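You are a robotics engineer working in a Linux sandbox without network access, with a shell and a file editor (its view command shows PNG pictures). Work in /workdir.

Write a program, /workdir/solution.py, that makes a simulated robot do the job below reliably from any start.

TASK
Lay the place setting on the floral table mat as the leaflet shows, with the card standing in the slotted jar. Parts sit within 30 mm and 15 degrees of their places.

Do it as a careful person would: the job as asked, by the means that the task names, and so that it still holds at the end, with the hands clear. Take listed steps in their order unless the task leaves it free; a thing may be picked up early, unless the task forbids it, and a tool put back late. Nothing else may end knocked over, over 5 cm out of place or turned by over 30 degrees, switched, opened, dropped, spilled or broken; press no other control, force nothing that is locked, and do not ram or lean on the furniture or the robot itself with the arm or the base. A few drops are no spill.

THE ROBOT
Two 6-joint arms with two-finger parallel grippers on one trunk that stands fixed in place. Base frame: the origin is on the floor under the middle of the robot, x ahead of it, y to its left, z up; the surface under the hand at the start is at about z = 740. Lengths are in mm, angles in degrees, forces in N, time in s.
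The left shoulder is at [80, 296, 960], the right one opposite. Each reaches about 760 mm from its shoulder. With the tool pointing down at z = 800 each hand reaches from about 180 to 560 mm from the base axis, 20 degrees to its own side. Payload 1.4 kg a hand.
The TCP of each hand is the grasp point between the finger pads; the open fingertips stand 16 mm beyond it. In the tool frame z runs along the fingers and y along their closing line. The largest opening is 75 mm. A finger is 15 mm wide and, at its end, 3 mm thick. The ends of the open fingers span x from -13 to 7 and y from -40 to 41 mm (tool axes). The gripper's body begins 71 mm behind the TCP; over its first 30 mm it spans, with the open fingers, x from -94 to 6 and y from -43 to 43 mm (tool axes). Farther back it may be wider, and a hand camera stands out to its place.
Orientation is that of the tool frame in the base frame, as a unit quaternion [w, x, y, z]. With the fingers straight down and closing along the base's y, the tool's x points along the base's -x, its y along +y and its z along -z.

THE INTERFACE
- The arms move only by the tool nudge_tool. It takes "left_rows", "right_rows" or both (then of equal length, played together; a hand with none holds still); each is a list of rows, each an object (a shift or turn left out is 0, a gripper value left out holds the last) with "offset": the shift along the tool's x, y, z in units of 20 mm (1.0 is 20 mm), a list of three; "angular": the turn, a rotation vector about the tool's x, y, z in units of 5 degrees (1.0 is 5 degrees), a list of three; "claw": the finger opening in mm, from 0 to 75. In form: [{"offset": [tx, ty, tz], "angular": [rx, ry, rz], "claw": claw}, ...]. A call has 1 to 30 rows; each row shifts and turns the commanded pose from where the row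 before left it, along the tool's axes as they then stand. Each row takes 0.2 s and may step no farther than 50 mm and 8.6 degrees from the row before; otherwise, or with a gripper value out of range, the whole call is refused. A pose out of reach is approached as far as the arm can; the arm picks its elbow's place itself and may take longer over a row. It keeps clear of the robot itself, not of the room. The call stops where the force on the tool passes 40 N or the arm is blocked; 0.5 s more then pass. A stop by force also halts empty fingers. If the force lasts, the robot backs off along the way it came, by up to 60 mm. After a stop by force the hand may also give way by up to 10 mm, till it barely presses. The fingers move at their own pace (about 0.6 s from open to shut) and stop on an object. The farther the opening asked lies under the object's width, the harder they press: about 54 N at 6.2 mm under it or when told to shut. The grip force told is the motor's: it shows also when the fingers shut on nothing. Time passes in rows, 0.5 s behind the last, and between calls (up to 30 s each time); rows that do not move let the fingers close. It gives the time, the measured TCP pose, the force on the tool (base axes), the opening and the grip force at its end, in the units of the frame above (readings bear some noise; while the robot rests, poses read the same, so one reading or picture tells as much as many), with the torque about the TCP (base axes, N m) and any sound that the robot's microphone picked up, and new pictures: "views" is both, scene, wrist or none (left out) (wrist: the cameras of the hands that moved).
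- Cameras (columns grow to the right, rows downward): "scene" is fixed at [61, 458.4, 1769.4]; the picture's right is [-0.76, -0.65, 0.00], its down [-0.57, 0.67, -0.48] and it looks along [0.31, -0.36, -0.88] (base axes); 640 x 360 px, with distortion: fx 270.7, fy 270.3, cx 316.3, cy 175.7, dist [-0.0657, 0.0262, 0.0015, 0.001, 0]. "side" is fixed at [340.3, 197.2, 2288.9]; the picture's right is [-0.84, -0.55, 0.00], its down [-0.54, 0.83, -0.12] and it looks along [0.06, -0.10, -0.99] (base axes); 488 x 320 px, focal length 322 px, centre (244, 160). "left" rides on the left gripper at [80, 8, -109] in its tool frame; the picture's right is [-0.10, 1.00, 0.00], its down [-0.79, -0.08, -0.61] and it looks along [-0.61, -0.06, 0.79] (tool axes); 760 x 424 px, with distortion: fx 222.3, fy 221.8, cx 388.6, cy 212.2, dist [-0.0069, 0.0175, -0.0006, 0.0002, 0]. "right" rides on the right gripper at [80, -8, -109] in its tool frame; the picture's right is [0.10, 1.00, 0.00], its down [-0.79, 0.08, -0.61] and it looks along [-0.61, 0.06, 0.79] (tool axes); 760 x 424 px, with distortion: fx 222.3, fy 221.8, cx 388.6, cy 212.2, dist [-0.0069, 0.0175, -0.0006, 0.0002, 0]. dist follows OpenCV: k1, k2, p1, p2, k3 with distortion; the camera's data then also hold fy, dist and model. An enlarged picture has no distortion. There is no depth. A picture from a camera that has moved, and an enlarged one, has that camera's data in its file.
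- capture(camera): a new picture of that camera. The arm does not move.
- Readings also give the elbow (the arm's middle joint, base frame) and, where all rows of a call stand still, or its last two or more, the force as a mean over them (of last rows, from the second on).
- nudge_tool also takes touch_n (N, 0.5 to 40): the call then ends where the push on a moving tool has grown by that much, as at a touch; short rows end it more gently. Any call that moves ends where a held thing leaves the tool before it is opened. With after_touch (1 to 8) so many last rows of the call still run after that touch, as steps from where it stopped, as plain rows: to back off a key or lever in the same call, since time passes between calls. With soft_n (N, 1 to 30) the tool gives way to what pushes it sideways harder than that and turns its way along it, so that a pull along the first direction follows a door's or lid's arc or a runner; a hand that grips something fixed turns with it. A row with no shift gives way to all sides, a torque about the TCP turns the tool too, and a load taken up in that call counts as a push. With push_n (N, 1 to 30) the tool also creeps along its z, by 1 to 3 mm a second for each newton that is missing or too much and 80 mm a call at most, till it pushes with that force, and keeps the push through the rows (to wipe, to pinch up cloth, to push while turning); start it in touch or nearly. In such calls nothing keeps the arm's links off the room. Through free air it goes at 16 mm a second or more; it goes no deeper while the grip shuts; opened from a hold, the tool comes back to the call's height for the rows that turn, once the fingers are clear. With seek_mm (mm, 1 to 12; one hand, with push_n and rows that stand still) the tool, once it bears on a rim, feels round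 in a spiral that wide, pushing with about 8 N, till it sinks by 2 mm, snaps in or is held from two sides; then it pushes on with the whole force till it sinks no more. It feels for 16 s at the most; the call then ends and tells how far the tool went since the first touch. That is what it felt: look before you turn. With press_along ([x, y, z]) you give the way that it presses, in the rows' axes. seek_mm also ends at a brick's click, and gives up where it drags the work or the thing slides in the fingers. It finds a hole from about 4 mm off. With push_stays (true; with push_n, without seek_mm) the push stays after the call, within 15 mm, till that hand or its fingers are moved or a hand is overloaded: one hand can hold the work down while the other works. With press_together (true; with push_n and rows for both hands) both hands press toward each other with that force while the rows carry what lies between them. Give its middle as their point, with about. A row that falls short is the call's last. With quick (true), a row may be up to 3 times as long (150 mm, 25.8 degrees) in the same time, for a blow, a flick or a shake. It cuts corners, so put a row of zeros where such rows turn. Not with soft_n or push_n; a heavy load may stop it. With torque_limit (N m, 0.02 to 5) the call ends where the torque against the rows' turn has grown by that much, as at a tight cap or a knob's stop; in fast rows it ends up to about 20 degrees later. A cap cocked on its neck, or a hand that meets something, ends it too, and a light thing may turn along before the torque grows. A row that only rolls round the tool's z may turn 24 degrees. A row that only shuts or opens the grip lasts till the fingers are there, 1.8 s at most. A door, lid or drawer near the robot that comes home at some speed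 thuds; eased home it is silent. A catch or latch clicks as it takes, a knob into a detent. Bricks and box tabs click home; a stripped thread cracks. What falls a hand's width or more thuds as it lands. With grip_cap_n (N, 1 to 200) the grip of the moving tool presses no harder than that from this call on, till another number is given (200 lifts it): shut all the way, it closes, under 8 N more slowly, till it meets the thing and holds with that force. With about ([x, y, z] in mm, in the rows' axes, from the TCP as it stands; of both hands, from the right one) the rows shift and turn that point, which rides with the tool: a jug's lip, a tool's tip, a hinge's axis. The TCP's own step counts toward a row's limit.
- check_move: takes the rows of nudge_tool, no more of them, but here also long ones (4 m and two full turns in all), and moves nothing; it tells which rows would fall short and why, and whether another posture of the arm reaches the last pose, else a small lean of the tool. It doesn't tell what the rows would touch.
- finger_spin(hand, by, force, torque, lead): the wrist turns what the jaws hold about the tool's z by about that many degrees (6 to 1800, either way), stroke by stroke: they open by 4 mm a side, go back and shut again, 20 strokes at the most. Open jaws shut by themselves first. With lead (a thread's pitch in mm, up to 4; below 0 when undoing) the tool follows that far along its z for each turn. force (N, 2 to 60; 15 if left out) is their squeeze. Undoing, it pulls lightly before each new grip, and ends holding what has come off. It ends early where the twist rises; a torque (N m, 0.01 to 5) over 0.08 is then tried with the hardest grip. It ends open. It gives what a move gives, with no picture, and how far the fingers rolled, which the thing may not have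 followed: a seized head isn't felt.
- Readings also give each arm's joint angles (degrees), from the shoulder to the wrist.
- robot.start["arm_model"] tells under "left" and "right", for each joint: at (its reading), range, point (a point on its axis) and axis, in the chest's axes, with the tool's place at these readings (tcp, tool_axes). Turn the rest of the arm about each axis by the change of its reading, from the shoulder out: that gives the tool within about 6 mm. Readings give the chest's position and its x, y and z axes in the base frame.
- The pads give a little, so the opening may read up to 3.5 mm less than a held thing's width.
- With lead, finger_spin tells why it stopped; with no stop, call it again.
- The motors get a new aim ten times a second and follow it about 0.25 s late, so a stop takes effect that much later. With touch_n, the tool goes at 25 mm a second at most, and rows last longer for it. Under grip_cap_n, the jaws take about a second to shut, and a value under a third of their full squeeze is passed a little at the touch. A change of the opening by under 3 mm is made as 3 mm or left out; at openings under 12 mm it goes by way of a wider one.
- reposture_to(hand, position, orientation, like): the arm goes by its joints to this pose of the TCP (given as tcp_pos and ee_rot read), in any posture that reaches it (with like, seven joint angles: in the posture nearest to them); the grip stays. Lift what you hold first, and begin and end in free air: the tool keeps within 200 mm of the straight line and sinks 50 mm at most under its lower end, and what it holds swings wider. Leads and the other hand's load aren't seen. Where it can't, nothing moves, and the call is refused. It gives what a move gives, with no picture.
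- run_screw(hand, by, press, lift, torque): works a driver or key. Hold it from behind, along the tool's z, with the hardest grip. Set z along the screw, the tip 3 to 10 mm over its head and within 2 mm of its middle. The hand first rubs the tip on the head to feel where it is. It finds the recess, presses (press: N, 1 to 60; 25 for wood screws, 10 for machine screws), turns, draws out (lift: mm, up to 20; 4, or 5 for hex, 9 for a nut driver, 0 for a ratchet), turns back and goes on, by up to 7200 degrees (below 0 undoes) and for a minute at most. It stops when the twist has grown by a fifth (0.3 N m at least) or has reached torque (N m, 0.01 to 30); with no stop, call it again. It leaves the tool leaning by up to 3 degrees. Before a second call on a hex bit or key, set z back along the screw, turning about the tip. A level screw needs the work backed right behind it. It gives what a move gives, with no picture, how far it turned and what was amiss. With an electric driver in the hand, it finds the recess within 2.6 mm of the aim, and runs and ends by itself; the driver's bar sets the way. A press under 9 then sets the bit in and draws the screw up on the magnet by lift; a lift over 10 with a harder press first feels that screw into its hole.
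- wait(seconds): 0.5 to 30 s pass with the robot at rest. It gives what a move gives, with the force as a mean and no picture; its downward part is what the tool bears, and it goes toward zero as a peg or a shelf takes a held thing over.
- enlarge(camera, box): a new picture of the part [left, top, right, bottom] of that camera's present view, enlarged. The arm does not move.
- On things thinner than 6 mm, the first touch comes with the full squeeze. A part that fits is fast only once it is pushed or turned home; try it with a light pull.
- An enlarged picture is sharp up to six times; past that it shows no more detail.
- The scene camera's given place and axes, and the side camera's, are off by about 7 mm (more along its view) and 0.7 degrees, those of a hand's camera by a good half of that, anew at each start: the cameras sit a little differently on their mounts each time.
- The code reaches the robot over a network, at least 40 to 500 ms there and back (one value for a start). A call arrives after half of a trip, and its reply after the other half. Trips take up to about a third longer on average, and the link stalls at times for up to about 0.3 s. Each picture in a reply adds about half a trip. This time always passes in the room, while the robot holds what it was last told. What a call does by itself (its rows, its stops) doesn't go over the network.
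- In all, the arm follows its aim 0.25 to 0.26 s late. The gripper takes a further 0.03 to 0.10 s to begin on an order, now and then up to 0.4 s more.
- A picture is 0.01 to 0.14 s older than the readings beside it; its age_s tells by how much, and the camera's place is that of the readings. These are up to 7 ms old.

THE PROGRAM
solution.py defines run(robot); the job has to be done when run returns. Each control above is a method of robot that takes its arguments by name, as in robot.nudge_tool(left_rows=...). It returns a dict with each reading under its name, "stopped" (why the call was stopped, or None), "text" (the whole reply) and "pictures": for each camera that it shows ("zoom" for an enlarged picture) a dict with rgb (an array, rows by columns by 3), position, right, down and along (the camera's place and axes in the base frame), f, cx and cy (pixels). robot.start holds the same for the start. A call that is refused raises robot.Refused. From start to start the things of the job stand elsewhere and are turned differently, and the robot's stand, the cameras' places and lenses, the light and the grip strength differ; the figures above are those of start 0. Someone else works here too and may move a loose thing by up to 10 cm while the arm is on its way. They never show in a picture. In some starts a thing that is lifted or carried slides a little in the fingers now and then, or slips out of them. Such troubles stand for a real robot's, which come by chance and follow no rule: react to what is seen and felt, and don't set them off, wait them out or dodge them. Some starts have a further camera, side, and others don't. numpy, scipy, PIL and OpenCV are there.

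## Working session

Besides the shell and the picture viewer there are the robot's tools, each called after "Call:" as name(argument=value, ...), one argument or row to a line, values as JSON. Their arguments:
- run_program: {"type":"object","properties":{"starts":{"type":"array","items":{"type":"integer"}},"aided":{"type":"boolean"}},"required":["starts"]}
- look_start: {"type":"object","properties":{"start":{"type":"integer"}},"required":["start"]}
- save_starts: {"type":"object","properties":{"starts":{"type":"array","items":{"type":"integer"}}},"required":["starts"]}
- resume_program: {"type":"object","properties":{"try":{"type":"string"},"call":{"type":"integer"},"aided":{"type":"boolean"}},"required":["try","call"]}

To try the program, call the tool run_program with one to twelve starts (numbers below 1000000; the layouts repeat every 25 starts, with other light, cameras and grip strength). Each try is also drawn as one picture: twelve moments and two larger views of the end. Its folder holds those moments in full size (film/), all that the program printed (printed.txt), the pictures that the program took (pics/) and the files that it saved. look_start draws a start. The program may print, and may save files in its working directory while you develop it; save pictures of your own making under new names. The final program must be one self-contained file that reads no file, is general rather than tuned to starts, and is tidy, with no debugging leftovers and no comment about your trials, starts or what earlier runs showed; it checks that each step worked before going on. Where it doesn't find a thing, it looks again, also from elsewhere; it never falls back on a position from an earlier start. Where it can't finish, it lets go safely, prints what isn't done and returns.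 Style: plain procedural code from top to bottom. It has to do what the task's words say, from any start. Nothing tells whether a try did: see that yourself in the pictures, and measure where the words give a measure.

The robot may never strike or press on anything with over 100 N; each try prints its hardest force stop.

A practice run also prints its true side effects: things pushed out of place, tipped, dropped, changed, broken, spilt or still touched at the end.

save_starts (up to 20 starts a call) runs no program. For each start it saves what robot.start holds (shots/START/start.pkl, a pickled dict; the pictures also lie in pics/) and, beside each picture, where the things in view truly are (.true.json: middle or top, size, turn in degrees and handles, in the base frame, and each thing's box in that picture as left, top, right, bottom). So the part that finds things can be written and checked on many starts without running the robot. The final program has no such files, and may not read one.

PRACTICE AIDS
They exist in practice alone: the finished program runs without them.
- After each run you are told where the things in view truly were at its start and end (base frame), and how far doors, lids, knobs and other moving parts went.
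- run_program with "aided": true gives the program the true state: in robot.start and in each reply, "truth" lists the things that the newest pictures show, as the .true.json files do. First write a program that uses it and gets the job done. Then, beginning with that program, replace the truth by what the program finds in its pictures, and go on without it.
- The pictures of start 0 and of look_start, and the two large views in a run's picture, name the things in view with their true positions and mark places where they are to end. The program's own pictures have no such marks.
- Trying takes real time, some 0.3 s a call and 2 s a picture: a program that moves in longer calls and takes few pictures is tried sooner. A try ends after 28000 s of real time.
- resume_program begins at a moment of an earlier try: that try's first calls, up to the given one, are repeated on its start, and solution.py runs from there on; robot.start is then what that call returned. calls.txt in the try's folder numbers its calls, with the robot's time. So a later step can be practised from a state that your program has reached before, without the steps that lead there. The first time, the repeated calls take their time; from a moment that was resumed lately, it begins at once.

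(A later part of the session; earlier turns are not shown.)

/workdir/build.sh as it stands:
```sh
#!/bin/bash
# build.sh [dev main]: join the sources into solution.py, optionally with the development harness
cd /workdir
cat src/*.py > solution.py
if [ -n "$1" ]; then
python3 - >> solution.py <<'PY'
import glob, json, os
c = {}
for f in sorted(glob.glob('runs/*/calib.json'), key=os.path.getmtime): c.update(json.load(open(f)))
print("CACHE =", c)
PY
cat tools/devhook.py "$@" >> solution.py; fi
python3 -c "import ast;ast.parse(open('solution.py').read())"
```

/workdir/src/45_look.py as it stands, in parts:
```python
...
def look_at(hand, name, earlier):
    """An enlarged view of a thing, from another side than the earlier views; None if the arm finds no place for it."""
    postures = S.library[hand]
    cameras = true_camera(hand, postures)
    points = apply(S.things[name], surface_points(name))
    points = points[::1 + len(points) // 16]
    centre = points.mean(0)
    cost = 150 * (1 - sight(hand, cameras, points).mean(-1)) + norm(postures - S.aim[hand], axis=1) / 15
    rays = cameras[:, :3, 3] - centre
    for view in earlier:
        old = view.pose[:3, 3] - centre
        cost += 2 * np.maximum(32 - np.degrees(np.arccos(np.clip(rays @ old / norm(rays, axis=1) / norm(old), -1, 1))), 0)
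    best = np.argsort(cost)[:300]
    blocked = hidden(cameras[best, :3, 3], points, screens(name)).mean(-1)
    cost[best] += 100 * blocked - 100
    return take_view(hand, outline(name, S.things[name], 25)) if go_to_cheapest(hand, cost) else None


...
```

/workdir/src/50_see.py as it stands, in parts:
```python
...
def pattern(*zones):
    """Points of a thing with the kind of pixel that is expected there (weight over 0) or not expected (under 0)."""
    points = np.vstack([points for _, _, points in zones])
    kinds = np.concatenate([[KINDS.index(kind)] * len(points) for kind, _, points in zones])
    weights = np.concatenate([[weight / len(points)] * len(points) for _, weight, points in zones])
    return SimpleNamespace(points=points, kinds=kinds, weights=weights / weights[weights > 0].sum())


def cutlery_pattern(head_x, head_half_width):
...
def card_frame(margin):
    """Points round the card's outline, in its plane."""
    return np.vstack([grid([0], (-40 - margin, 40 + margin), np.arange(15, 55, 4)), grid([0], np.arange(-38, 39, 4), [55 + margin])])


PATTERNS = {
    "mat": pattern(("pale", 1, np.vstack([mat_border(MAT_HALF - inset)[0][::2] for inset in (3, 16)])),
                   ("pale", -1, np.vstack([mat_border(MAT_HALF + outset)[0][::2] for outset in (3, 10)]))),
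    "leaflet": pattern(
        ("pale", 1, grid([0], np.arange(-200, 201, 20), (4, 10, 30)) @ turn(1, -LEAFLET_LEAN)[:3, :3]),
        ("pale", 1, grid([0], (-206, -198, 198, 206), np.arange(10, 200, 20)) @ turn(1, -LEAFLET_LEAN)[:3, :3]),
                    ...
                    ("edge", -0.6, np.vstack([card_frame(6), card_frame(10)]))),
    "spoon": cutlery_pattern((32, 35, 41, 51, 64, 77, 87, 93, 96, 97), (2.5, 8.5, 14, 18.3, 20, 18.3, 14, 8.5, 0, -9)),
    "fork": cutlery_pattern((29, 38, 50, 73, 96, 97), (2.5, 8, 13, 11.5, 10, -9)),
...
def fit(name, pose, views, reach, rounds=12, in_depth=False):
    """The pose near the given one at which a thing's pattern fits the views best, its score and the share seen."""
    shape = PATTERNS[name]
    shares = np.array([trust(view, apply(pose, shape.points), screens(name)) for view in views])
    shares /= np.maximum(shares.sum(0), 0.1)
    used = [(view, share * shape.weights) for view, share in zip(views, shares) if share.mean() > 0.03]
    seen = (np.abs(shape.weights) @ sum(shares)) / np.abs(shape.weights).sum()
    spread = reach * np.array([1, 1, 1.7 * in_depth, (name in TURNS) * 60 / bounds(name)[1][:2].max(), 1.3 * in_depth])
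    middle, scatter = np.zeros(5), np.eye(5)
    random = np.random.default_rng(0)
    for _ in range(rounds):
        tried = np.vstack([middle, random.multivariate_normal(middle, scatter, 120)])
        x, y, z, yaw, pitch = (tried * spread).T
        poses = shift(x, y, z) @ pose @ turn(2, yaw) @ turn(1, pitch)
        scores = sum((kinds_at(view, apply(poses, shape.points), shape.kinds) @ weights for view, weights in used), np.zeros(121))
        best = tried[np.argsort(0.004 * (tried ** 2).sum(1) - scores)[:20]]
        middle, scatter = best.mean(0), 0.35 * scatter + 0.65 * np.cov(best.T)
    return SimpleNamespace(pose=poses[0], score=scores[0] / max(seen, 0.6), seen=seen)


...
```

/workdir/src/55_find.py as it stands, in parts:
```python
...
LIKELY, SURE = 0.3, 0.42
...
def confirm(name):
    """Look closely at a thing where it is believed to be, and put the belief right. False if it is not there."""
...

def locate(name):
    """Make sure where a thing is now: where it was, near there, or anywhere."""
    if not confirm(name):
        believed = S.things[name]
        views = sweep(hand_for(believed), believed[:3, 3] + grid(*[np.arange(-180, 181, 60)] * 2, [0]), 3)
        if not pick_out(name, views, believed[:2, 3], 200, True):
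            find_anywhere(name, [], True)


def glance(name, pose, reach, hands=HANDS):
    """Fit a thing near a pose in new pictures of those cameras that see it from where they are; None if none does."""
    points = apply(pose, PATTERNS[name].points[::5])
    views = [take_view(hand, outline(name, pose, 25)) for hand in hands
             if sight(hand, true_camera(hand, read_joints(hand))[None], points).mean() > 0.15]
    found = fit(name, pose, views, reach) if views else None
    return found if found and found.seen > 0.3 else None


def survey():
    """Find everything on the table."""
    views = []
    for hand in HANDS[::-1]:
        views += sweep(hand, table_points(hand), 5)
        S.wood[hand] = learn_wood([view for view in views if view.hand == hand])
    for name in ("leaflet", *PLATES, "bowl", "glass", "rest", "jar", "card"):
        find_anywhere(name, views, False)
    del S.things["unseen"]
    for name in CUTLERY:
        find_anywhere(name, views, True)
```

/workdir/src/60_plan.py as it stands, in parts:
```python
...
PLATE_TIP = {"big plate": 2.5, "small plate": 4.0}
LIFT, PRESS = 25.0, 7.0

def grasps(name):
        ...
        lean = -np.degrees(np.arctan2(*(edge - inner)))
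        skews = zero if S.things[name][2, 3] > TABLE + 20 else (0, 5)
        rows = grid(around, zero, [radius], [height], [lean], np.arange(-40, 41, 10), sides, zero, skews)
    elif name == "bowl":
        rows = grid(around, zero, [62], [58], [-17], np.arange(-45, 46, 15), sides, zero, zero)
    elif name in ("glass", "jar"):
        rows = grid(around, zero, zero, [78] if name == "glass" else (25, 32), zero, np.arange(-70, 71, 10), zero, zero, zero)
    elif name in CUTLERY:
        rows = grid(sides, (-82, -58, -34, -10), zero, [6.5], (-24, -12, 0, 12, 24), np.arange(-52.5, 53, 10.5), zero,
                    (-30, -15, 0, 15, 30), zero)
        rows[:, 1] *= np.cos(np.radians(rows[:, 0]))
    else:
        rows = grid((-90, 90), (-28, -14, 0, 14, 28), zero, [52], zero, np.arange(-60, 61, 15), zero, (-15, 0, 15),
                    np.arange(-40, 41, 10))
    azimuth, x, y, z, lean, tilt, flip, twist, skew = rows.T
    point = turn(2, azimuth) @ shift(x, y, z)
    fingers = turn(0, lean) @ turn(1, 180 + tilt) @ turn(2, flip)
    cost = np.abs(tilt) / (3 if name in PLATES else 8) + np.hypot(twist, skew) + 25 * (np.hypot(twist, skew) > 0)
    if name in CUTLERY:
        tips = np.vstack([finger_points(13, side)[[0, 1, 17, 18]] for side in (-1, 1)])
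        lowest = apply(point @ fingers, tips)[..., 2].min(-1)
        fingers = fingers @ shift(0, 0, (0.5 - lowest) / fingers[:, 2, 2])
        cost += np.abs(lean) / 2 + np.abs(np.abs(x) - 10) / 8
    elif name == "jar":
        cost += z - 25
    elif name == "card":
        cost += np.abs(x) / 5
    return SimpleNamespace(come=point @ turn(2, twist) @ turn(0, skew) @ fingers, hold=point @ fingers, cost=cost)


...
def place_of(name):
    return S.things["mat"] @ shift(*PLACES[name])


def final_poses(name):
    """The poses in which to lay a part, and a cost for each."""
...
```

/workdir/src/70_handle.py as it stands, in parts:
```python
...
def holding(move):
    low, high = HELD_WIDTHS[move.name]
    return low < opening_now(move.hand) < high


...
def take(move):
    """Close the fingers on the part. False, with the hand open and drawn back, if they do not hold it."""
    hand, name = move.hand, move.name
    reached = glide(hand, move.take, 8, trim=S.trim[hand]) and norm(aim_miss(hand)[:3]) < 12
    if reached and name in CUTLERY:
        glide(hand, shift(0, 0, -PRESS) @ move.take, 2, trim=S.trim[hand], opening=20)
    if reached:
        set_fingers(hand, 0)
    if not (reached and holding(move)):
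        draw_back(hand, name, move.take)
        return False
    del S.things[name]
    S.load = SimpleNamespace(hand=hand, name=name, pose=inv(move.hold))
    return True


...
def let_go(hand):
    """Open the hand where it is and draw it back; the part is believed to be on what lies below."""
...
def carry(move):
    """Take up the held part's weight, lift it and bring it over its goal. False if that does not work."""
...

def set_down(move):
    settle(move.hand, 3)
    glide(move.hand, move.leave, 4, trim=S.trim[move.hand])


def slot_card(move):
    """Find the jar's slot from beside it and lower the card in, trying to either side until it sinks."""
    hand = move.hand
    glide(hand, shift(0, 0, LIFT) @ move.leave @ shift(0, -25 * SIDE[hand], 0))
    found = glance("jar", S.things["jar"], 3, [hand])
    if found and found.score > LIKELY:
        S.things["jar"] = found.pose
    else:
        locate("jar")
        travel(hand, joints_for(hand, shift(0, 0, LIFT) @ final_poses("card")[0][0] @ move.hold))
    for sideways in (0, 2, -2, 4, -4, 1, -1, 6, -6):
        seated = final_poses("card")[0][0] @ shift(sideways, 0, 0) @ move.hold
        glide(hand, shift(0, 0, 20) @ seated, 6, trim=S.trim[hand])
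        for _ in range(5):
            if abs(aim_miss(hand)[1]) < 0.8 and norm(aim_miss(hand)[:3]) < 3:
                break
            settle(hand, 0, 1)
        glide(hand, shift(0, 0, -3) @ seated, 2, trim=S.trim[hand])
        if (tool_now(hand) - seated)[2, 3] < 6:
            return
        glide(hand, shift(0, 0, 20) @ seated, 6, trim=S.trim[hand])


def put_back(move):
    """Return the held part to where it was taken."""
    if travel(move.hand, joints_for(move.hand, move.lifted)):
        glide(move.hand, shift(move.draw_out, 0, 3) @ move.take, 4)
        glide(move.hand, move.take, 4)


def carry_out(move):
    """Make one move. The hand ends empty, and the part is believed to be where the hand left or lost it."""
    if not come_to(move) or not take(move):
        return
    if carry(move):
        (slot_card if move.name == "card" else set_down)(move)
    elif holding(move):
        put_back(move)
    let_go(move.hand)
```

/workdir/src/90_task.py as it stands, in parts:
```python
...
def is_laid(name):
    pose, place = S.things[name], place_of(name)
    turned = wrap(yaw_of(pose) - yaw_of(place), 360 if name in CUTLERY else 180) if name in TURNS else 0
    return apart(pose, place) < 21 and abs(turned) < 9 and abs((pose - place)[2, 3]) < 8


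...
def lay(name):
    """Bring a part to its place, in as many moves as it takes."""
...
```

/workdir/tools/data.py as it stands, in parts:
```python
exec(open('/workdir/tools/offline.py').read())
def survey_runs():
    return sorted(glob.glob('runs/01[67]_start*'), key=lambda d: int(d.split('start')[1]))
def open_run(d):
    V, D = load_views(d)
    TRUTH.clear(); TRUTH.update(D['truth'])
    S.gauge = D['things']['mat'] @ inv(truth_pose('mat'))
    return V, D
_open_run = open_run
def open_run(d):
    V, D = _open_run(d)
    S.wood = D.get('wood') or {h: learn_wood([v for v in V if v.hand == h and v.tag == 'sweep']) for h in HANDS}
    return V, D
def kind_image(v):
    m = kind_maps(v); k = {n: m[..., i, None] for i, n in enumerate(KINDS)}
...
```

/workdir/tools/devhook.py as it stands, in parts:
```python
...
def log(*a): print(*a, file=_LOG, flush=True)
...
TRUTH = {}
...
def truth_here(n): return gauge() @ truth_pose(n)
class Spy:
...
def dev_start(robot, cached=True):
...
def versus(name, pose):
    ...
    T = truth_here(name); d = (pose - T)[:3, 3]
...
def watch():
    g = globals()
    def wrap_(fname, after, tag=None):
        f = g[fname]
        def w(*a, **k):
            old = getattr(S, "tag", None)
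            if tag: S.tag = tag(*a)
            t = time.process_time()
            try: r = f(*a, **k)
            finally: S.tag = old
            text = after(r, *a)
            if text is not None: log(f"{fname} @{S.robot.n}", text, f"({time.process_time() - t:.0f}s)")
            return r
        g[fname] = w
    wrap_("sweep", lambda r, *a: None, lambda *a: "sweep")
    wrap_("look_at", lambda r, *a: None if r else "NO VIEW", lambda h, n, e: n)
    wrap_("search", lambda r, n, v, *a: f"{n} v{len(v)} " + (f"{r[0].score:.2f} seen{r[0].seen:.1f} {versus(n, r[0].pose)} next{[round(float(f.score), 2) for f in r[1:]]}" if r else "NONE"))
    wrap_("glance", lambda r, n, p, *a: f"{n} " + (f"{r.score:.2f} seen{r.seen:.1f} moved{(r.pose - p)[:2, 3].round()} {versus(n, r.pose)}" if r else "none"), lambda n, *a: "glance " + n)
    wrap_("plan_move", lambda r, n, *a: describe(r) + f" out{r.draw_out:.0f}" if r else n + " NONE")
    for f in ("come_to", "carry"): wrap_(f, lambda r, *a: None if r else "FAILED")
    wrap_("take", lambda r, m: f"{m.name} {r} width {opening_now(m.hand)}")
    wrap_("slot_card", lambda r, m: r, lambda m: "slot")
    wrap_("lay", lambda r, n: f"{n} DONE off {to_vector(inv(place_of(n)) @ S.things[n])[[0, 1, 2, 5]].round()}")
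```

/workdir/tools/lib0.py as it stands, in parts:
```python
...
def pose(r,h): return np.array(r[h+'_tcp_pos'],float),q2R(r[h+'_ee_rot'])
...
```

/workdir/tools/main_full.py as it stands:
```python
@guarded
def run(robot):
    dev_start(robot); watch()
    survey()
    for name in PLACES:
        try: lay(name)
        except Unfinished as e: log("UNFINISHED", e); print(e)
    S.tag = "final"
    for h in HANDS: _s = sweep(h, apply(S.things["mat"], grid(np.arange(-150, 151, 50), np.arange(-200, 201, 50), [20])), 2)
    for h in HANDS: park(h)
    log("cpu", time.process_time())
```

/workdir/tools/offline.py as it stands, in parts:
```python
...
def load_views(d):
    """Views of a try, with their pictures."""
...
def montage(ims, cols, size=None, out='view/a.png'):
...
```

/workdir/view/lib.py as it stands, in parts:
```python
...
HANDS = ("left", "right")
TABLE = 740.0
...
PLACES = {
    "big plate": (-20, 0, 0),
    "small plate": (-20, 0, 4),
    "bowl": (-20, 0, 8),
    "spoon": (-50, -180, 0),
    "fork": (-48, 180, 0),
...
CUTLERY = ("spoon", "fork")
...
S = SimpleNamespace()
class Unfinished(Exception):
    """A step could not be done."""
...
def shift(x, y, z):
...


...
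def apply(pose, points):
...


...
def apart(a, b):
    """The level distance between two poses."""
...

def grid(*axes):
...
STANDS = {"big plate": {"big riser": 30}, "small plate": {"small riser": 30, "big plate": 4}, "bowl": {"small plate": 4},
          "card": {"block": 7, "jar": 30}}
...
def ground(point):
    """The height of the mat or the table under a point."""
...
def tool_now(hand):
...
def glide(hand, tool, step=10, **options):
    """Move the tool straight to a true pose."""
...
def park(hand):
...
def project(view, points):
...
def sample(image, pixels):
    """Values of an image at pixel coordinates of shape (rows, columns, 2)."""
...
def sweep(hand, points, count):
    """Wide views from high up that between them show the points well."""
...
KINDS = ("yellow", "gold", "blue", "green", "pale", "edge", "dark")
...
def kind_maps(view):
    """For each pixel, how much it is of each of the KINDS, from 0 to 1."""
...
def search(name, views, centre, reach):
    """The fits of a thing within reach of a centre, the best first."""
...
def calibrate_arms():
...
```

```bash
cd /workdir && cat > /tmp/a.py <<'E'
exec(open('/workdir/tools/data.py').read())
V,D=load_views('runs/018_start23'); S.wood=D['wood']; S.gauge=D['gauge']
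ims=[]
for v in V:
    if v.tag in('card',) :
        TRUTH.clear(); TRUTH.update(v.truth); P=truth_here('card')
        ray=v.pose[:3,3]-P[:3,3]; face=abs(ray@P[:3,0])/norm(ray)
        if face<0.3 or norm(project(v,P[:3,3])-[380,212])>300: continue
        g=grid([0],np.arange(-50,50,0.25),np.arange(65,-5,-0.25)).reshape(400,280,3).transpose(1,0,2)
        px=project(v,apply(P,g)); m=kind_maps(v)
        a=sample(v.rgb,px)[...,::-1].astype(np.uint8).copy(); cv2.putText(a,f"{v.call} {face:.2f}",(5,20),0,0.6,(0,0,255),2)
        b=np.dstack([sample(np.ascontiguousarray(m[...,KINDS.index(k)]),px) for k in ('green','edge','dark')])*255
        ims+=[a,b.astype(np.uint8)]
print(len(ims)); montage(ims[:16],4)
E
python3 /tmp/a.py
```

```text
4
```

View /workdir/view/a.png

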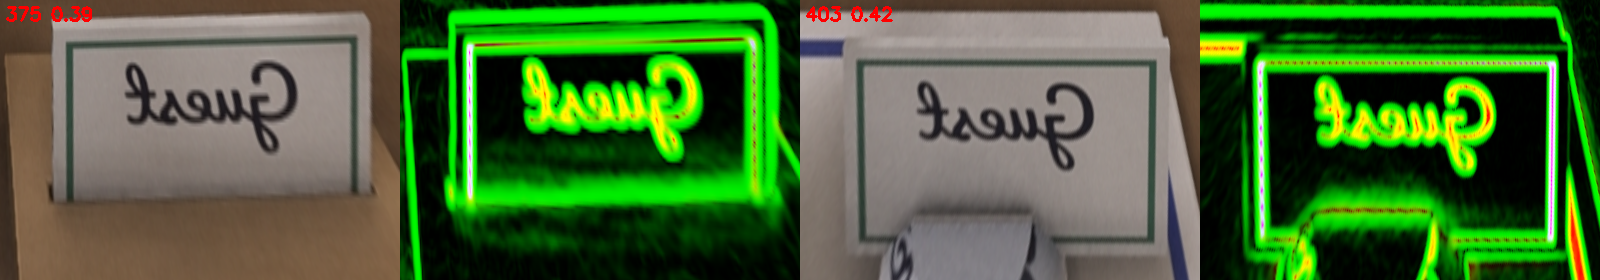

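```bash
cd /workdir && python3 - <<'E'
def sub(f,a,b,n=1):
    s=open(f).read(); assert s.count(a)>=1,(f,a); open(f,'w').write(s.replace(a,b) if n==0 else s.replace(a,b,n))
F='src/50_see.py'
sub(F,'''    "spoon": cutlery_pattern(''','''    "slotted card": pattern(("dark", 1, card_frame(-4)), ("edge", 0.6, card_frame(-4)),
                            ("edge", 0.6, grid([0], np.arange(-20, 21, 4), (34, 37, 40))),
                            ("edge", -1.2, grid([0], np.arange(-30, 31, 5), (19, 22, 25))),
                            ("edge", -0.6, grid([0], (-30, -27, 27, 30), np.arange(28, 44, 4)))),
    "spoon": cutlery_pattern(''')
sub(F,'''    shape = PATTERNS[name]
    shares = np.array(''','''    slotted = name == "card" and pose[2, 3] > TABLE + 20
    shape, in_depth = PATTERNS["slotted card" if slotted else name], in_depth or slotted
    shares = np.array(''')
L='src/45_look.py'
sub(L,'''    for view in earlier:
        old''','''    if name == "card":
        cost += 200 * np.maximum(0.5 - np.abs(rays @ S.things[name][:3, 0]) / norm(rays, axis=1), 0)
    for view in earlier:
        old''')
E
cat > /tmp/a.py <<'E'
exec(open('/workdir/tools/data.py').read())
for d in ('runs/018_start23','runs/018_start17'):
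    V,D=load_views(d); S.wood=D['wood']; S.gauge=D['gauge']
    for v in V:
        S.things=dict(v.things); TRUTH.clear(); TRUTH.update(v.truth)
        if 'jar' in S.things and apart(S.things['jar'],place_of('jar'))<20 and v.tag in('card','jar'):
            P=final_poses('card')[0][0]; ray=v.pose[:3,3]-P[:3,3]; face=abs(ray@P[:3,0])/norm(ray)
            f=fit('card',P,[v],4,6); f=fit('card',f.pose,[v],2,10)
            if f.seen>0.3: print(d,v.call,v.tag,round(face,2),round(f.score,2),round(f.seen,2),versus('card',f.pose))
    fin=[v for v in V if v.tag=='final' or v.tag=='sweep'][-4:]
    S.things=dict(fin[-1].things); TRUTH.clear(); TRUTH.update(D['truth'])
    for n in ('mat',*PLACES):
        if n in S.things:
            f=fit(n,S.things[n],fin,4); print(' final',n,round(f.score,2),round(f.seen,2),versus(n,f.pose))
    for v in fin:
        f=fit('mat',S.things['mat'],[v],4); print(' single mat',round(f.score,2),round(f.seen,2),versus('mat',f.pose))
E
python3 /tmp/a.py
```

```text
runs/018_start23 371 jar 0.3 0.33 1.0 [535  71 779   1] err[-185 -119   33] yaw9
runs/018_start23 373 jar 0.18 0.29 0.88 [533  72 774  -2] err[-186 -118   27] yaw6
runs/018_start23 401 card 0.09 0.35 1.0 [527  78 777   0] err[0 2 3] yaw-1 tilt2
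runs/018_start23 403 card 0.42 0.7 1.0 [528  77 775   1] err[1 1 0] yaw0 tilt2
 final mat 0.95 0.96 [412 -97 745   0] err[-1  1  0] yaw-0
 final big plate 0.69 1.0 [391 -39 745   0] err[-2  1  0]
 final small plate 0.7 0.84 [ 317 -438  770    0] err[0 3 0]
 final bowl 0.55 0.78 [ 593 -445  740    0] err[1 2 0]
 final spoon 0.63 1.0 [499 201 740   0] err[-2  2  0] yaw-0
 final fork 0.51 0.77 [ 698  398  747 -171] err[-1 -2  4] yaw2 tilt2
 final glass 0.66 1.0 [ 535 -269  745    0] err[1 1 0]
 final jar 0.17 0.67 [527  68 745  -9] err[-2  0  0] yaw-9
 final card 0.25 1.0 [527  77 772   1] err[ 0  1 -3] yaw1 tilt2
 single mat 0.88 0.52 [412 -97 745   0] err[-1  1  0] yaw-0
 single mat 0.95 0.74 [412 -97 745   0] err[-1  1  0] yaw-0
 single mat 0.91 0.55 [412 -98 745   0] err[-1  0  0] yaw-0
 single mat 0.98 0.66 [412 -97 745   0] err[-1  1  0] yaw-0
runs/018_start17 287 jar 0.37 0.35 1.0 [497 169 776   0] err[-223  -62   30] yaw13
runs/018_start17 289 jar 0.03 0.16 0.84 [498 169 778  -9] err[-222  -62   32] yaw4
 final mat 0.93 0.92 [376  -1 745   0] err[0 1 0] yaw0
 final big plate 1.06 0.71 [353  -1 745   0] err[0 1 0]
 final small plate 0.45 0.98 [349  -3 749   0] err[-1  1  0]
 final bowl 0.5 1.0 [357  -6 753   0] err[0 0 0]
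 final spoon 0.61 1.0 [ 328 -184  745    1] err[1 0 0] yaw1
 final fork 0.48 1.0 [329 175 745  -2] err[ 1 -2  0] yaw-2
 final glass 0.6 1.0 [ 497 -174  745    0] err[1 0 0]
 final jar 0.54 1.0 [492 173 745  -2] err[1 2 0] yaw0
 final card -0.09 0.47 [767 221 740   3] err[42 -8  6] yaw5 tilt90
 single mat 0.98 0.59 [375  -5 745   0] err[-1 -3  0] yaw0
 single mat 0.91 0.57 [377  -1 745   0] err[1 2 0] yaw0
 single mat 0.87 0.52 [377   0 745   0] err[0 2 0] yaw0
 single mat 0.74 0.48 [376  -1 745   0] err[0 1 0] yaw0
```

```bash
cd /workdir && python3 - <<'E'
def sub(f,a,b,n=1):
    s=open(f).read(); assert s.count(a)>=1,(f,a); open(f,'w').write(s.replace(a,b) if n==0 else s.replace(a,b,n))
F='src/55_find.py'
sub(F,'.mean() > 0.15]','.mean() > 0.06]')
sub(F,'def survey():','''def mat_views():
    """Wide views of the mat; if they show it moved, the belief is put right."""
    mat = S.things["mat"]
    points = apply(mat, grid(np.arange(-170, 171, 68), np.arange(-225, 226, 75), [0]))
    views = sweep(S.working or "left", points, 3)
    for found in search("mat", views, mat[:2, 3], 130)[:1]:
        if found.score > SURE and norm(apply(found.pose @ inv(mat), points) - points, axis=1).max() > 9:
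            S.things["mat"] = found.pose
    return views


def check_mat():
    found = glance("mat", S.things["mat"], 4, [S.working or "left"])
    if found and (found.score < SURE or apart(found.pose, S.things["mat"]) > 8):
        mat_views()


def survey():''')
H='src/70_handle.py'
sub(H,'''    if reached and name in CUTLERY:
        glide(hand, shift(0, 0, -PRESS) @ move.take, 2, trim=S.trim[hand], opening=20)
''','''    if reached and name in CUTLERY:
        beneath = apply(S.things[name], [move.hold[:3, 3] * (1, 0, 0)])[0]
        press = np.clip(PRESS - (beneath[2] - ground(beneath)), 0, PRESS)
        glide(hand, shift(0, 0, -press) @ move.take, 2, trim=S.trim[hand], opening=20)
''')
P='src/60_plan.py'
sub(P,'(-24, -12, 0, 12, 24)','(-24, -18, -9, 0, 9, 18, 24)')
sub(P,'cost += np.abs(lean) / 2 +','cost += lean ** 2 / 30 +')
sub(P,'LIFT, PRESS = 25.0, 7.0','LIFT, PRESS = 25.0, 8.0')
T='src/90_task.py'
sub(T,'''        locate(name)
        if is_laid(name):
            return
        waiting''','''        locate(name)
        if apart(S.things[name], place_of(name)) < 120:
            check_mat()
        if is_laid(name):
            return
        for beneath in STANDS.get(name, ()):
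            if beneath in PLACES and not is_laid(beneath):
                raise Unfinished(f"the {name} has to wait for the {beneath}")
        waiting''')
open(T,'a').write('''def out_of_place():
    """The parts that a new look does not show in their places. A card that stands in its place vouches for the jar."""
    views, missing = mat_views(), []
    for name in list(PLACES)[::-1]:
        if name == "jar" and "card" not in missing:
            continue
        found = fit(name, S.things[name], views, 4)
        plain = name != "card" and found.score > SURE and apart(found.pose, S.things[name]) < 8
        if not (is_laid(name) and (plain or confirm(name) and is_laid(name))):
            missing.insert(0, name)
    return missing


def run(robot):
    missing = list(PLACES)
    wake(robot)
    try:
        calibrate_arms()
        survey()
        for _ in range(3):
            for name in missing:
                try:
                    lay(name)
                except Unfinished as reason:
                    print(reason)
            missing = out_of_place()
            if not missing:
                break
    except Unfinished as reason:
        print(reason)
    for hand in HANDS:
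        park(hand)
    print("Not done: " + ", ".join(missing) if missing else "The place setting is laid.")
''')
open('tools/main_full.py','w').write('''_run, _wake, _calibrate_arms = run, wake, calibrate_arms
@guarded
def run(robot):
    global wake, calibrate_arms
    dev_start(robot); watch()
    wake = calibrate_arms = lambda *a: None
    _run(robot)
    log("cpu", time.process_time())
''')
sub('tools/devhook.py','''    wrap_("slot_card", lambda r, m: r, lambda m: "slot")''','''    wrap_("slot_card", lambda r, m: "", lambda m: "slot")
    wrap_("out_of_place", lambda r: r)''')
E
tail -c 300 src/90_task.py | head -0; grep -n "lie in its place" -A4 src/90_task.py; ./build.sh tools/main_full.py
```

```text
41:    raise Unfinished(f"the {name} does not come to lie in its place")
42-
43-
44-def out_of_place():
45-    """The parts that a new look does not show in their places. A card that stands in its place vouches for the jar."""
```

```bash
cd /workdir && python3 - <<'E'
def sub(f,a,b,n=1):
    s=open(f).read(); assert s.count(a)>=1,(f,a); open(f,'w').write(s.replace(a,b) if n==0 else s.replace(a,b,n))
H='src/70_handle.py'
sub(H,'''    if carry(move):
        (slot_card if move.name == "card" else set_down)(move)
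    elif holding(move):
        put_back(move)
    let_go(move.hand)
''','''    arrived = False
    try:
        arrived = carry(move) and (slot_card if move.name == "card" else set_down)(move)
    finally:
        if not arrived and holding(move):
            put_back(move)
        let_go(move.hand)
''')
sub(H,'''    glide(move.hand, move.leave, 4, trim=S.trim[move.hand])
''','''    glide(move.hand, move.leave, 4, trim=S.trim[move.hand])
    return aim_height(move.hand) < 15
''')
sub(H,'''        if (tool_now(hand) - seated)[2, 3] < 6:
            return
        glide(hand, shift(0, 0, 20) @ seated, 6, trim=S.trim[hand])
''','''        if (tool_now(hand) - seated)[2, 3] < 6:
            return True
        glide(hand, shift(0, 0, 20) @ seated, 6, trim=S.trim[hand])
    return False
''')
sub(H,'return aim_height(move.hand) < 15','return (tool_now(move.hand) - move.leave)[2, 3] < 18')
sub(H,'def set_down(move):\n','def set_down(move):\n    """Lower the held part to its goal. False if something holds it up."""\n')
sub('tools/devhook.py','wrap_("slot_card", lambda r, m: "",','wrap_("slot_card", lambda r, m: r,')
sub('tools/devhook.py','for f in ("come_to", "carry"):','for f in ("come_to", "carry", "set_down"):')
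E
./build.sh tools/main_full.py; (while true; do echo $(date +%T) $(free -m | awk '/Mem/{print $3}') $(ps -eo rss,cmd | grep -i python | grep -v grep | awk '{printf "%d ", $1/1024}'); sleep 20; done > /tmp/mem.log 2>&1 &) ; sleep 1; cat /tmp/mem.log
```

```text
15:04:01 346 13
```

Call:
run_program(
  starts=[27,28,29,39,40,41,43,44],
  aided=true,
)

```text
start 27: the program ran to its end; ended at 801 s after 279 calls; force stops 0; side effects: none; picture: runs/020_start27/film.png
truly, at the start (base frame, mm): blue-rimmed plate middle [266.0, 363.0, 780.0], turned -87.0 degrees; small lattice plate middle [310.0, -322.0, 780.0], turned -72.0 degrees; blue floral bowl middle [588.0, -337.0, 774.0], turned -107.0 degrees; bamboo fork middle [522.0, 501.0, 764.0], turned 180.0 degrees; bamboo spoon middle [642.0, 466.0, 746.0], turned -175.0 degrees; green glass middle [498.0, -540.0, 790.0], turned -154.0 degrees; slotted jar middle [485.0, 354.0, 761.0], turned -58.0 degrees; green-edged card middle [571.0, 299.0, 774.0], turned -97.0 degrees; plate riser middle [310.0, -322.0, 755.0], turned -72.0 degrees; floral table mat middle [366.0, 0.0, 742.0], turned -90.0 degrees; cutlery rest middle [549.0, 498.0, 749.0], turned -90.0 degrees; place setting leaflet middle [698.0, 16.0, 873.0], turned -87.0 degrees
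truly, at the end (base frame, mm): blue-rimmed plate middle [343.0, 12.0, 755.0], turned -78.0 degrees; small lattice plate middle [341.0, 12.0, 759.0], turned -60.0 degrees; blue floral bowl middle [354.0, 1.0, 786.0], turned -45.0 degrees; bamboo fork middle [317.0, 181.0, 751.0], turned -90.0 degrees; bamboo spoon middle [316.0, -181.0, 751.0], turned -90.0 degrees; green glass middle [487.0, -169.0, 795.0], turned -94.0 degrees; slotted jar middle [485.0, 173.0, 766.0], turned -90.0 degrees; green-edged card middle [485.0, 174.0, 802.0], turned -90.0 degrees; plate riser middle [266.0, 363.0, 755.0], turned -87.0 degrees; plate riser middle [310.0, -322.0, 755.0], turned -72.0 degrees; cutlery rest middle [549.0, 498.0, 749.0], turned -90.0 degrees; card block middle [568.0, 299.0, 750.0], turned -97.0 degrees
The place setting is laid.

start 28: the program ran to its end; ended at 806 s after 314 calls; force stops 0; side effects: none; picture: runs/020_start28/film.png
truly, at the start (base frame, mm): blue-rimmed plate middle [305.0, 315.0, 780.0], turned -84.0 degrees; small lattice plate middle [278.0, -356.0, 780.0], turned -87.0 degrees; blue floral bowl middle [653.0, -407.0, 774.0], turned -132.0 degrees; bamboo fork middle [504.0, 448.0, 764.0], turned 175.0 degrees; bamboo spoon middle [637.0, 475.0, 746.0], turned 147.0 degrees; green glass middle [411.0, -550.0, 790.0], turned -90.0 degrees; slotted jar middle [538.0, 280.0, 761.0], turned -103.0 degrees; green-edged card middle [645.0, 265.0, 774.0], turned -55.0 degrees; floral table mat middle [416.0, -50.0, 742.0], turned -90.0 degrees; cutlery rest middle [530.0, 443.0, 749.0], turned -95.0 degrees; card block middle [645.0, 265.0, 750.0], turned -55.0 degrees; place setting leaflet middle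 [749.0, -47.0, 873.0], turned -90.0 degrees
truly, at the end (base frame, mm): blue-rimmed plate middle [397.0, -50.0, 755.0], turned -103.0 degrees; small lattice plate middle [391.0, -50.0, 759.0], turned -77.0 degrees; blue floral bowl middle [401.0, -53.0, 786.0], turned -57.0 degrees; bamboo fork middle [368.0, 128.0, 751.0], turned -90.0 degrees; bamboo spoon middle [370.0, -234.0, 751.0], turned -87.0 degrees; green glass middle [538.0, -222.0, 795.0], turned -33.0 degrees; slotted jar middle [535.0, 116.0, 766.0], turned -88.0 degrees; green-edged card middle [534.0, 119.0, 802.0], turned -88.0 degrees; plate riser middle [278.0, -356.0, 755.0], turned -87.0 degrees; plate riser middle [305.0, 315.0, 755.0], turned -84.0 degrees; cutlery rest middle [530.0, 443.0, 749.0], turned -95.0 degrees
The place setting is laid.

start 29: the program ran to its end; ended at 741 s after 284 calls; force stops 0; side effects: none; picture: runs/020_start29/film.png
truly, at the start (base frame, mm): blue-rimmed plate middle [283.0, 332.0, 780.0], turned -118.0 degrees; small lattice plate middle [258.0, -454.0, 780.0], turned -101.0 degrees; blue floral bowl middle [493.0, -456.0, 774.0], turned 166.0 degrees; bamboo fork middle [543.0, 390.0, 764.0], turned 180.0 degrees; bamboo spoon middle [691.0, 404.0, 749.0], turned -70.0 degrees; green glass middle [366.0, -649.0, 790.0], turned 102.0 degrees; slotted jar middle [675.0, 191.0, 761.0], turned 176.0 degrees; green-edged card middle [539.0, 226.0, 774.0], turned -96.0 degrees; plate riser middle [283.0, 332.0, 755.0], turned -118.0 degrees; plate riser middle [258.0, -454.0, 755.0], turned -101.0 degrees; card block middle [539.0, 226.0, 750.0], turned -96.0 degrees; floral table mat middle [366.0, -100.0, 742.0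], turned -90.0 degrees; cutlery rest middle [570.0, 388.0, 749.0], turned -90.0 degrees
truly, at the end (base frame, mm): blue-rimmed plate middle [343.0, -98.0, 755.0], turned -148.0 degrees; small lattice plate middle [339.0, -100.0, 759.0], turned -109.0 degrees; blue floral bowl middle [347.0, -103.0, 786.0], turned -135.0 degrees; bamboo fork middle [315.0, 80.0, 751.0], turned -89.0 degrees; bamboo spoon middle [311.0, -281.0, 751.0], turned -90.0 degrees; green glass middle [486.0, -268.0, 795.0], turned 151.0 degrees; slotted jar middle [485.0, 69.0, 766.0], turned 88.0 degrees; green-edged card middle [485.0, 69.0, 802.0], turned -92.0 degrees; plate riser middle [258.0, -454.0, 755.0], turned -101.0 degrees; plate riser middle [283.0, 332.0, 755.0], turned -118.0 degrees; cutlery rest middle [570.0, 388.0, 749.0], turned -90.0 degrees; floral table mat middle [366.0, -100.0, 742.0], turned -90.0 degrees; card block middle [535.0, 226.0, 750.0], turned -95.0 degrees
The place setting is laid.

start 39: the program ran to its end; ended at 888 s after 300 calls; force stops 0; side effects: none; picture: runs/020_start39/film.png
truly, at the start (base frame, mm): blue-rimmed plate middle [318.0, 407.0, 780.0], turned -74.0 degrees; small lattice plate middle [289.0, -357.0, 780.0], turned -103.0 degrees; blue floral bowl middle [505.0, -322.0, 774.0], turned -90.0 degrees; bamboo fork middle [676.0, 529.0, 746.0], turned 6.0 degrees; bamboo spoon middle [532.0, 549.0, 764.0], turned -179.0 degrees; green glass middle [624.0, -468.0, 790.0], turned 5.0 degrees; slotted jar middle [536.0, 336.0, 761.0], turned -82.0 degrees; green-edged card middle [621.0, 344.0, 774.0], turned -113.0 degrees; floral table mat middle [366.0, 50.0, 742.0], turned -90.0 degrees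; cutlery rest middle [558.0, 513.0, 749.0], turned -92.0 degrees; card block middle [621.0, 344.0, 750.0], turned -113.0 degrees
truly, at the end (base frame, mm): blue-rimmed plate middle [346.0, 51.0, 755.0], turned -75.0 degrees; small lattice plate middle [342.0, 58.0, 759.0], turned -92.0 degrees; blue floral bowl middle [339.0, 49.0, 786.0], turned -23.0 degrees; bamboo fork middle [313.0, 229.0, 751.0], turned -90.0 degrees; bamboo spoon middle [314.0, -132.0, 751.0], turned -89.0 degrees; green glass middle [486.0, -125.0, 795.0], turned 65.0 degrees; slotted jar middle [481.0, 218.0, 766.0], turned -89.0 degrees; green-edged card middle [481.0, 223.0, 802.0], turned -88.0 degrees; plate riser middle [289.0, -357.0, 755.0], turned -103.0 degrees; plate riser middle [318.0, 407.0, 755.0], turned -74.0 degrees; cutlery rest middle [554.0, 510.0, 749.0], turned -90.0 degrees; card block middle [621.0, 346.0, 750.0], turned -113.0 degrees; floral table mat middle [366.0, 50.0, 742.0], turned -90.0 degrees
The place setting is laid.

start 40: the program ran to its end; ended at 821 s after 301 calls; force stops 0; side effects: none; picture: runs/020_start40/film.png
truly, at the start (base frame, mm): blue-rimmed plate middle [290.0, 446.0, 780.0], turned -84.0 degrees; small lattice plate middle [241.0, -302.0, 780.0], turned -92.0 degrees; blue floral bowl middle [569.0, -300.0, 774.0], turned -113.0 degrees; bamboo fork middle [636.0, 523.0, 750.0], turned 101.0 degrees; bamboo spoon middle [511.0, 256.0, 751.0], turned 90.0 degrees; green glass middle [434.0, -395.0, 790.0], turned -90.0 degrees; slotted jar middle [514.0, 353.0, 761.0], turned -56.0 degrees; green-edged card middle [612.0, 361.0, 774.0], turned -82.0 degrees; plate riser middle [241.0, -302.0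, 755.0], turned -92.0 degrees; plate riser middle [290.0, 446.0, 755.0], turned -84.0 degrees; floral table mat middle [366.0, 50.0, 742.0], turned -90.0 degrees
truly, at the end (base frame, mm): blue-rimmed plate middle [344.0, 53.0, 755.0], turned -92.0 degrees; small lattice plate middle [344.0, 49.0, 759.0], turned -69.0 degrees; blue floral bowl middle [341.0, 45.0, 786.0], turned -59.0 degrees; bamboo fork middle [319.0, 230.0, 751.0], turned -90.0 degrees; bamboo spoon middle [317.0, -130.0, 751.0], turned -86.0 degrees; green glass middle [487.0, -120.0, 795.0], turned -49.0 degrees; slotted jar middle [488.0, 220.0, 766.0], turned -90.0 degrees; green-edged card middle [488.0, 221.0, 802.0], turned -90.0 degrees; plate riser middle [290.0, 446.0, 755.0], turned -84.0 degrees; plate riser middle [241.0, -302.0, 755.0], turned -92.0 degrees; cutlery rest middle [564.0, 521.0, 749.0], turned -93.0 degrees; card block middle [617.0, 370.0, 750.0], turned -76.0 degrees
The place setting is laid.

start 41: the program ran to its end; ended at 339 s after 123 calls; force stops 0; side effects: none; picture: runs/020_start41/film.png
truly, at the start (base frame, mm): blue-rimmed plate middle [286.0, 332.0, 780.0], turned -89.0 degrees; small lattice plate middle [289.0, -397.0, 780.0], turned -99.0 degrees; blue floral bowl middle [527.0, -450.0, 774.0], turned 131.0 degrees; bamboo fork middle [482.0, 346.0, 764.0], turned -15.0 degrees; bamboo spoon middle [700.0, 288.0, 746.0], turned -171.0 degrees; green glass middle [465.0, -600.0, 790.0], turned -106.0 degrees; slotted jar middle [619.0, 511.0, 761.0], turned -129.0 degrees; green-edged card middle [614.0, 244.0, 774.0], turned -88.0 degrees; plate riser middle [289.0, -397.0, 755.0], turned -99.0 degrees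; cutlery rest middle [516.0, 378.0, 749.0], turned -92.0 degrees; card block middle [614.0, 244.0, 750.0], turned -88.0 degrees; floral table mat middle [366.0, -50.0, 742.0], turned -90.0 degrees; place setting leaflet middle [698.0, -50.0, 873.0], turned -81.0 degrees
truly, at the end (base frame, mm): blue-rimmed plate middle [286.0, 332.0, 780.0], turned -89.0 degrees; small lattice plate middle [289.0, -397.0, 780.0], turned -99.0 degrees; blue floral bowl middle [527.0, -450.0, 774.0], turned 131.0 degrees; bamboo fork middle [482.0, 346.0, 764.0], turned -15.0 degrees; bamboo spoon middle [700.0, 288.0, 746.0], turned -171.0 degrees; green glass middle [465.0, -600.0, 790.0], turned -106.0 degrees; slotted jar middle [619.0, 511.0, 761.0], turned -129.0 degrees; green-edged card middle [614.0, 244.0, 774.0], turned -88.0 degrees; cutlery rest middle [516.0, 378.0, 749.0], turned -92.0 degrees; floral table mat middle [366.0, -50.0, 742.0], turned -90.0 degrees
the small plate is not to be found
Not done: big plate, small plate, bowl, spoon, fork, glass, jar, card

start 43: the program ran to its end; ended at 751 s after 312 calls; force stops 0; side effects: none; picture: runs/020_start43/film.png
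truly, at the start (base frame, mm): blue-rimmed plate middle [325.0, 352.0, 780.0], turned -103.0 degrees; small lattice plate middle [271.0, -479.0, 780.0], turned -122.0 degrees; blue floral bowl middle [535.0, -430.0, 774.0], turned -169.0 degrees; bamboo fork middle [534.0, 382.0, 764.0], turned 177.0 degrees; bamboo spoon middle [588.0, 380.0, 764.0], turned 177.0 degrees; green glass middle [474.0, -619.0, 790.0], turned 150.0 degrees; slotted jar middle [741.0, 327.0, 761.0], turned 118.0 degrees; green-edged card middle [571.0, 217.0, 774.0], turned -94.0 degrees; floral table mat middle [366.0, -100.0, 742.0], turned -90.0 degrees; card block middle [571.0, 217.0, 750.0], turned -94.0 degrees; cutlery rest middle [561.0, 378.0, 749.0], turned -93.0 degrees; place setting leaflet middle [675.0, -91.0, 873.0], turned -86.0 degrees
truly, at the end (base frame, mm): blue-rimmed plate middle [344.0, -100.0, 755.0], turned -123.0 degrees; small lattice plate middle [339.0, -105.0, 759.0], turned -63.0 degrees; blue floral bowl middle [345.0, -109.0, 786.0], turned -108.0 degrees; bamboo fork middle [315.0, 80.0, 751.0], turned -90.0 degrees; bamboo spoon middle [317.0, -283.0, 751.0], turned -89.0 degrees; green glass middle [478.0, -277.0, 795.0], turned -160.0 degrees; slotted jar middle [491.0, 65.0, 766.0], turned 91.0 degrees; green-edged card middle [492.0, 65.0, 802.0], turned -89.0 degrees; plate riser middle [325.0, 352.0, 755.0], turned -103.0 degrees; plate riser middle [271.0, -479.0, 755.0], turned -122.0 degrees; cutlery rest middle [561.0, 378.0, 749.0], turned -93.0 degrees; floral table mat middle [366.0, -100.0, 742.0], turned -90.0 degrees; card block middle [566.0, 214.0, 750.0], turned -98.0 degrees
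The place setting is laid.

start 44: the program ran to its end; ended at 811 s after 297 calls; force stops 0; side effects: none; picture: runs/020_start44/film.png
truly, at the start (base frame, mm): blue-rimmed plate middle [281.0, 351.0, 780.0], turned -88.0 degrees; small lattice plate middle [243.0, -392.0, 780.0], turned -84.0 degrees; blue floral bowl middle [516.0, -313.0, 774.0], turned 47.0 degrees; bamboo fork middle [517.0, 492.0, 746.0], turned -18.0 degrees; bamboo spoon middle [672.0, 408.0, 749.0], turned -93.0 degrees; green glass middle [460.0, -505.0, 790.0], turned 113.0 degrees; slotted jar middle [523.0, 286.0, 761.0], turned -69.0 degrees; green-edged card middle [657.0, 286.0, 774.0], turned -93.0 degrees; plate riser middle [281.0, 351.0, 755.0], turned -88.0 degrees; floral table mat middle [366.0, 0.0, 742.0], turned -90.0 degrees; cutlery rest middle [571.0, 461.0, 749.0], turned -109.0 degrees; card block middle [657.0, 286.0, 750.0], turned -93.0 degrees
truly, at the end (base frame, mm): blue-rimmed plate middle [341.0, 6.0, 755.0], turned -107.0 degrees; small lattice plate middle [338.0, 7.0, 759.0], turned -74.0 degrees; blue floral bowl middle [351.0, -6.0, 786.0], turned 91.0 degrees; bamboo fork middle [312.0, 180.0, 751.0], turned -90.0 degrees; bamboo spoon middle [314.0, -180.0, 751.0], turned -90.0 degrees; green glass middle [485.0, -170.0, 795.0], turned 153.0 degrees; slotted jar middle [484.0, 170.0, 766.0], turned -89.0 degrees; green-edged card middle [485.0, 171.0, 802.0], turned -89.0 degrees; plate riser middle [243.0, -392.0, 755.0], turned -84.0 degrees; plate riser middle [281.0, 351.0, 755.0], turned -88.0 degrees; cutlery rest middle [570.0, 458.0, 749.0], turned -110.0 degrees
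The place setting is laid.
```

```bash
cd /workdir; ls; wc -l src/*.py tools/*.py; tail -5 /tmp/mem.log; ps aux | grep -v grep | grep -E "while|sleep|free" | head; ls runs | tail -20
```

```text
build.sh
pics
runs
shots
solution.py
src
start0
tools
view
   201 src/10_base.py
   132 src/20_room.py
   184 src/30_motion.py
   216 src/40_camera.py
    68 src/45_look.py
   223 src/50_see.py
   107 src/55_find.py
   193 src/60_plan.py
   128 src/70_handle.py
    23 src/85_start.py
    76 src/90_task.py
    18 tools/data.py
   123 tools/devhook.py
    65 tools/fit2.py
    34 tools/fitmodel.py
    18 tools/handview.py
    56 tools/lib0.py
    31 tools/lib1.py
     8 tools/main_cal.py
    18 tools/main_fric.py
     8 tools/main_full.py
    28 tools/main_grip.py
    25 tools/main_phys.py
    11 tools/main_q.py
    15 tools/main_survey.py
    70 tools/matfit.py
    11 tools/mont.py
    52 tools/offline.py
    14 tools/plan_all.py
    19 tools/rooms.py
    10 tools/summ.py
    16 tools/summ2.py
    13 tools/tmpl.py
    37 tools/tmpl2.py
    14 tools/zm.py
  2265 total
15:31:07 358 13
15:31:27 334 13
15:31:47 337 13
15:32:07 338 13
15:32:27 340 13
root         6  0.0  0.0      0     0 ?        I<   11:14   0:00 [kworker/R-kvfree_rcu_reclaim]
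root        37  0.0  0.0      0     0 ?        I<   11:14   0:00 [kworker/R-bpf_arena_free]
agent     5689  0.0  0.0   7696  3432 ?        S    15:32   0:00 sleep 20
017_start6
017_start7
017_start8
017_start9
018_start0
018_start17
018_start23
018_start5
019_start0
019_start17
019_start2
019_start5
020_start27
020_start28
020_start29
020_start39
020_start40
020_start41
020_start43
020_start44
```

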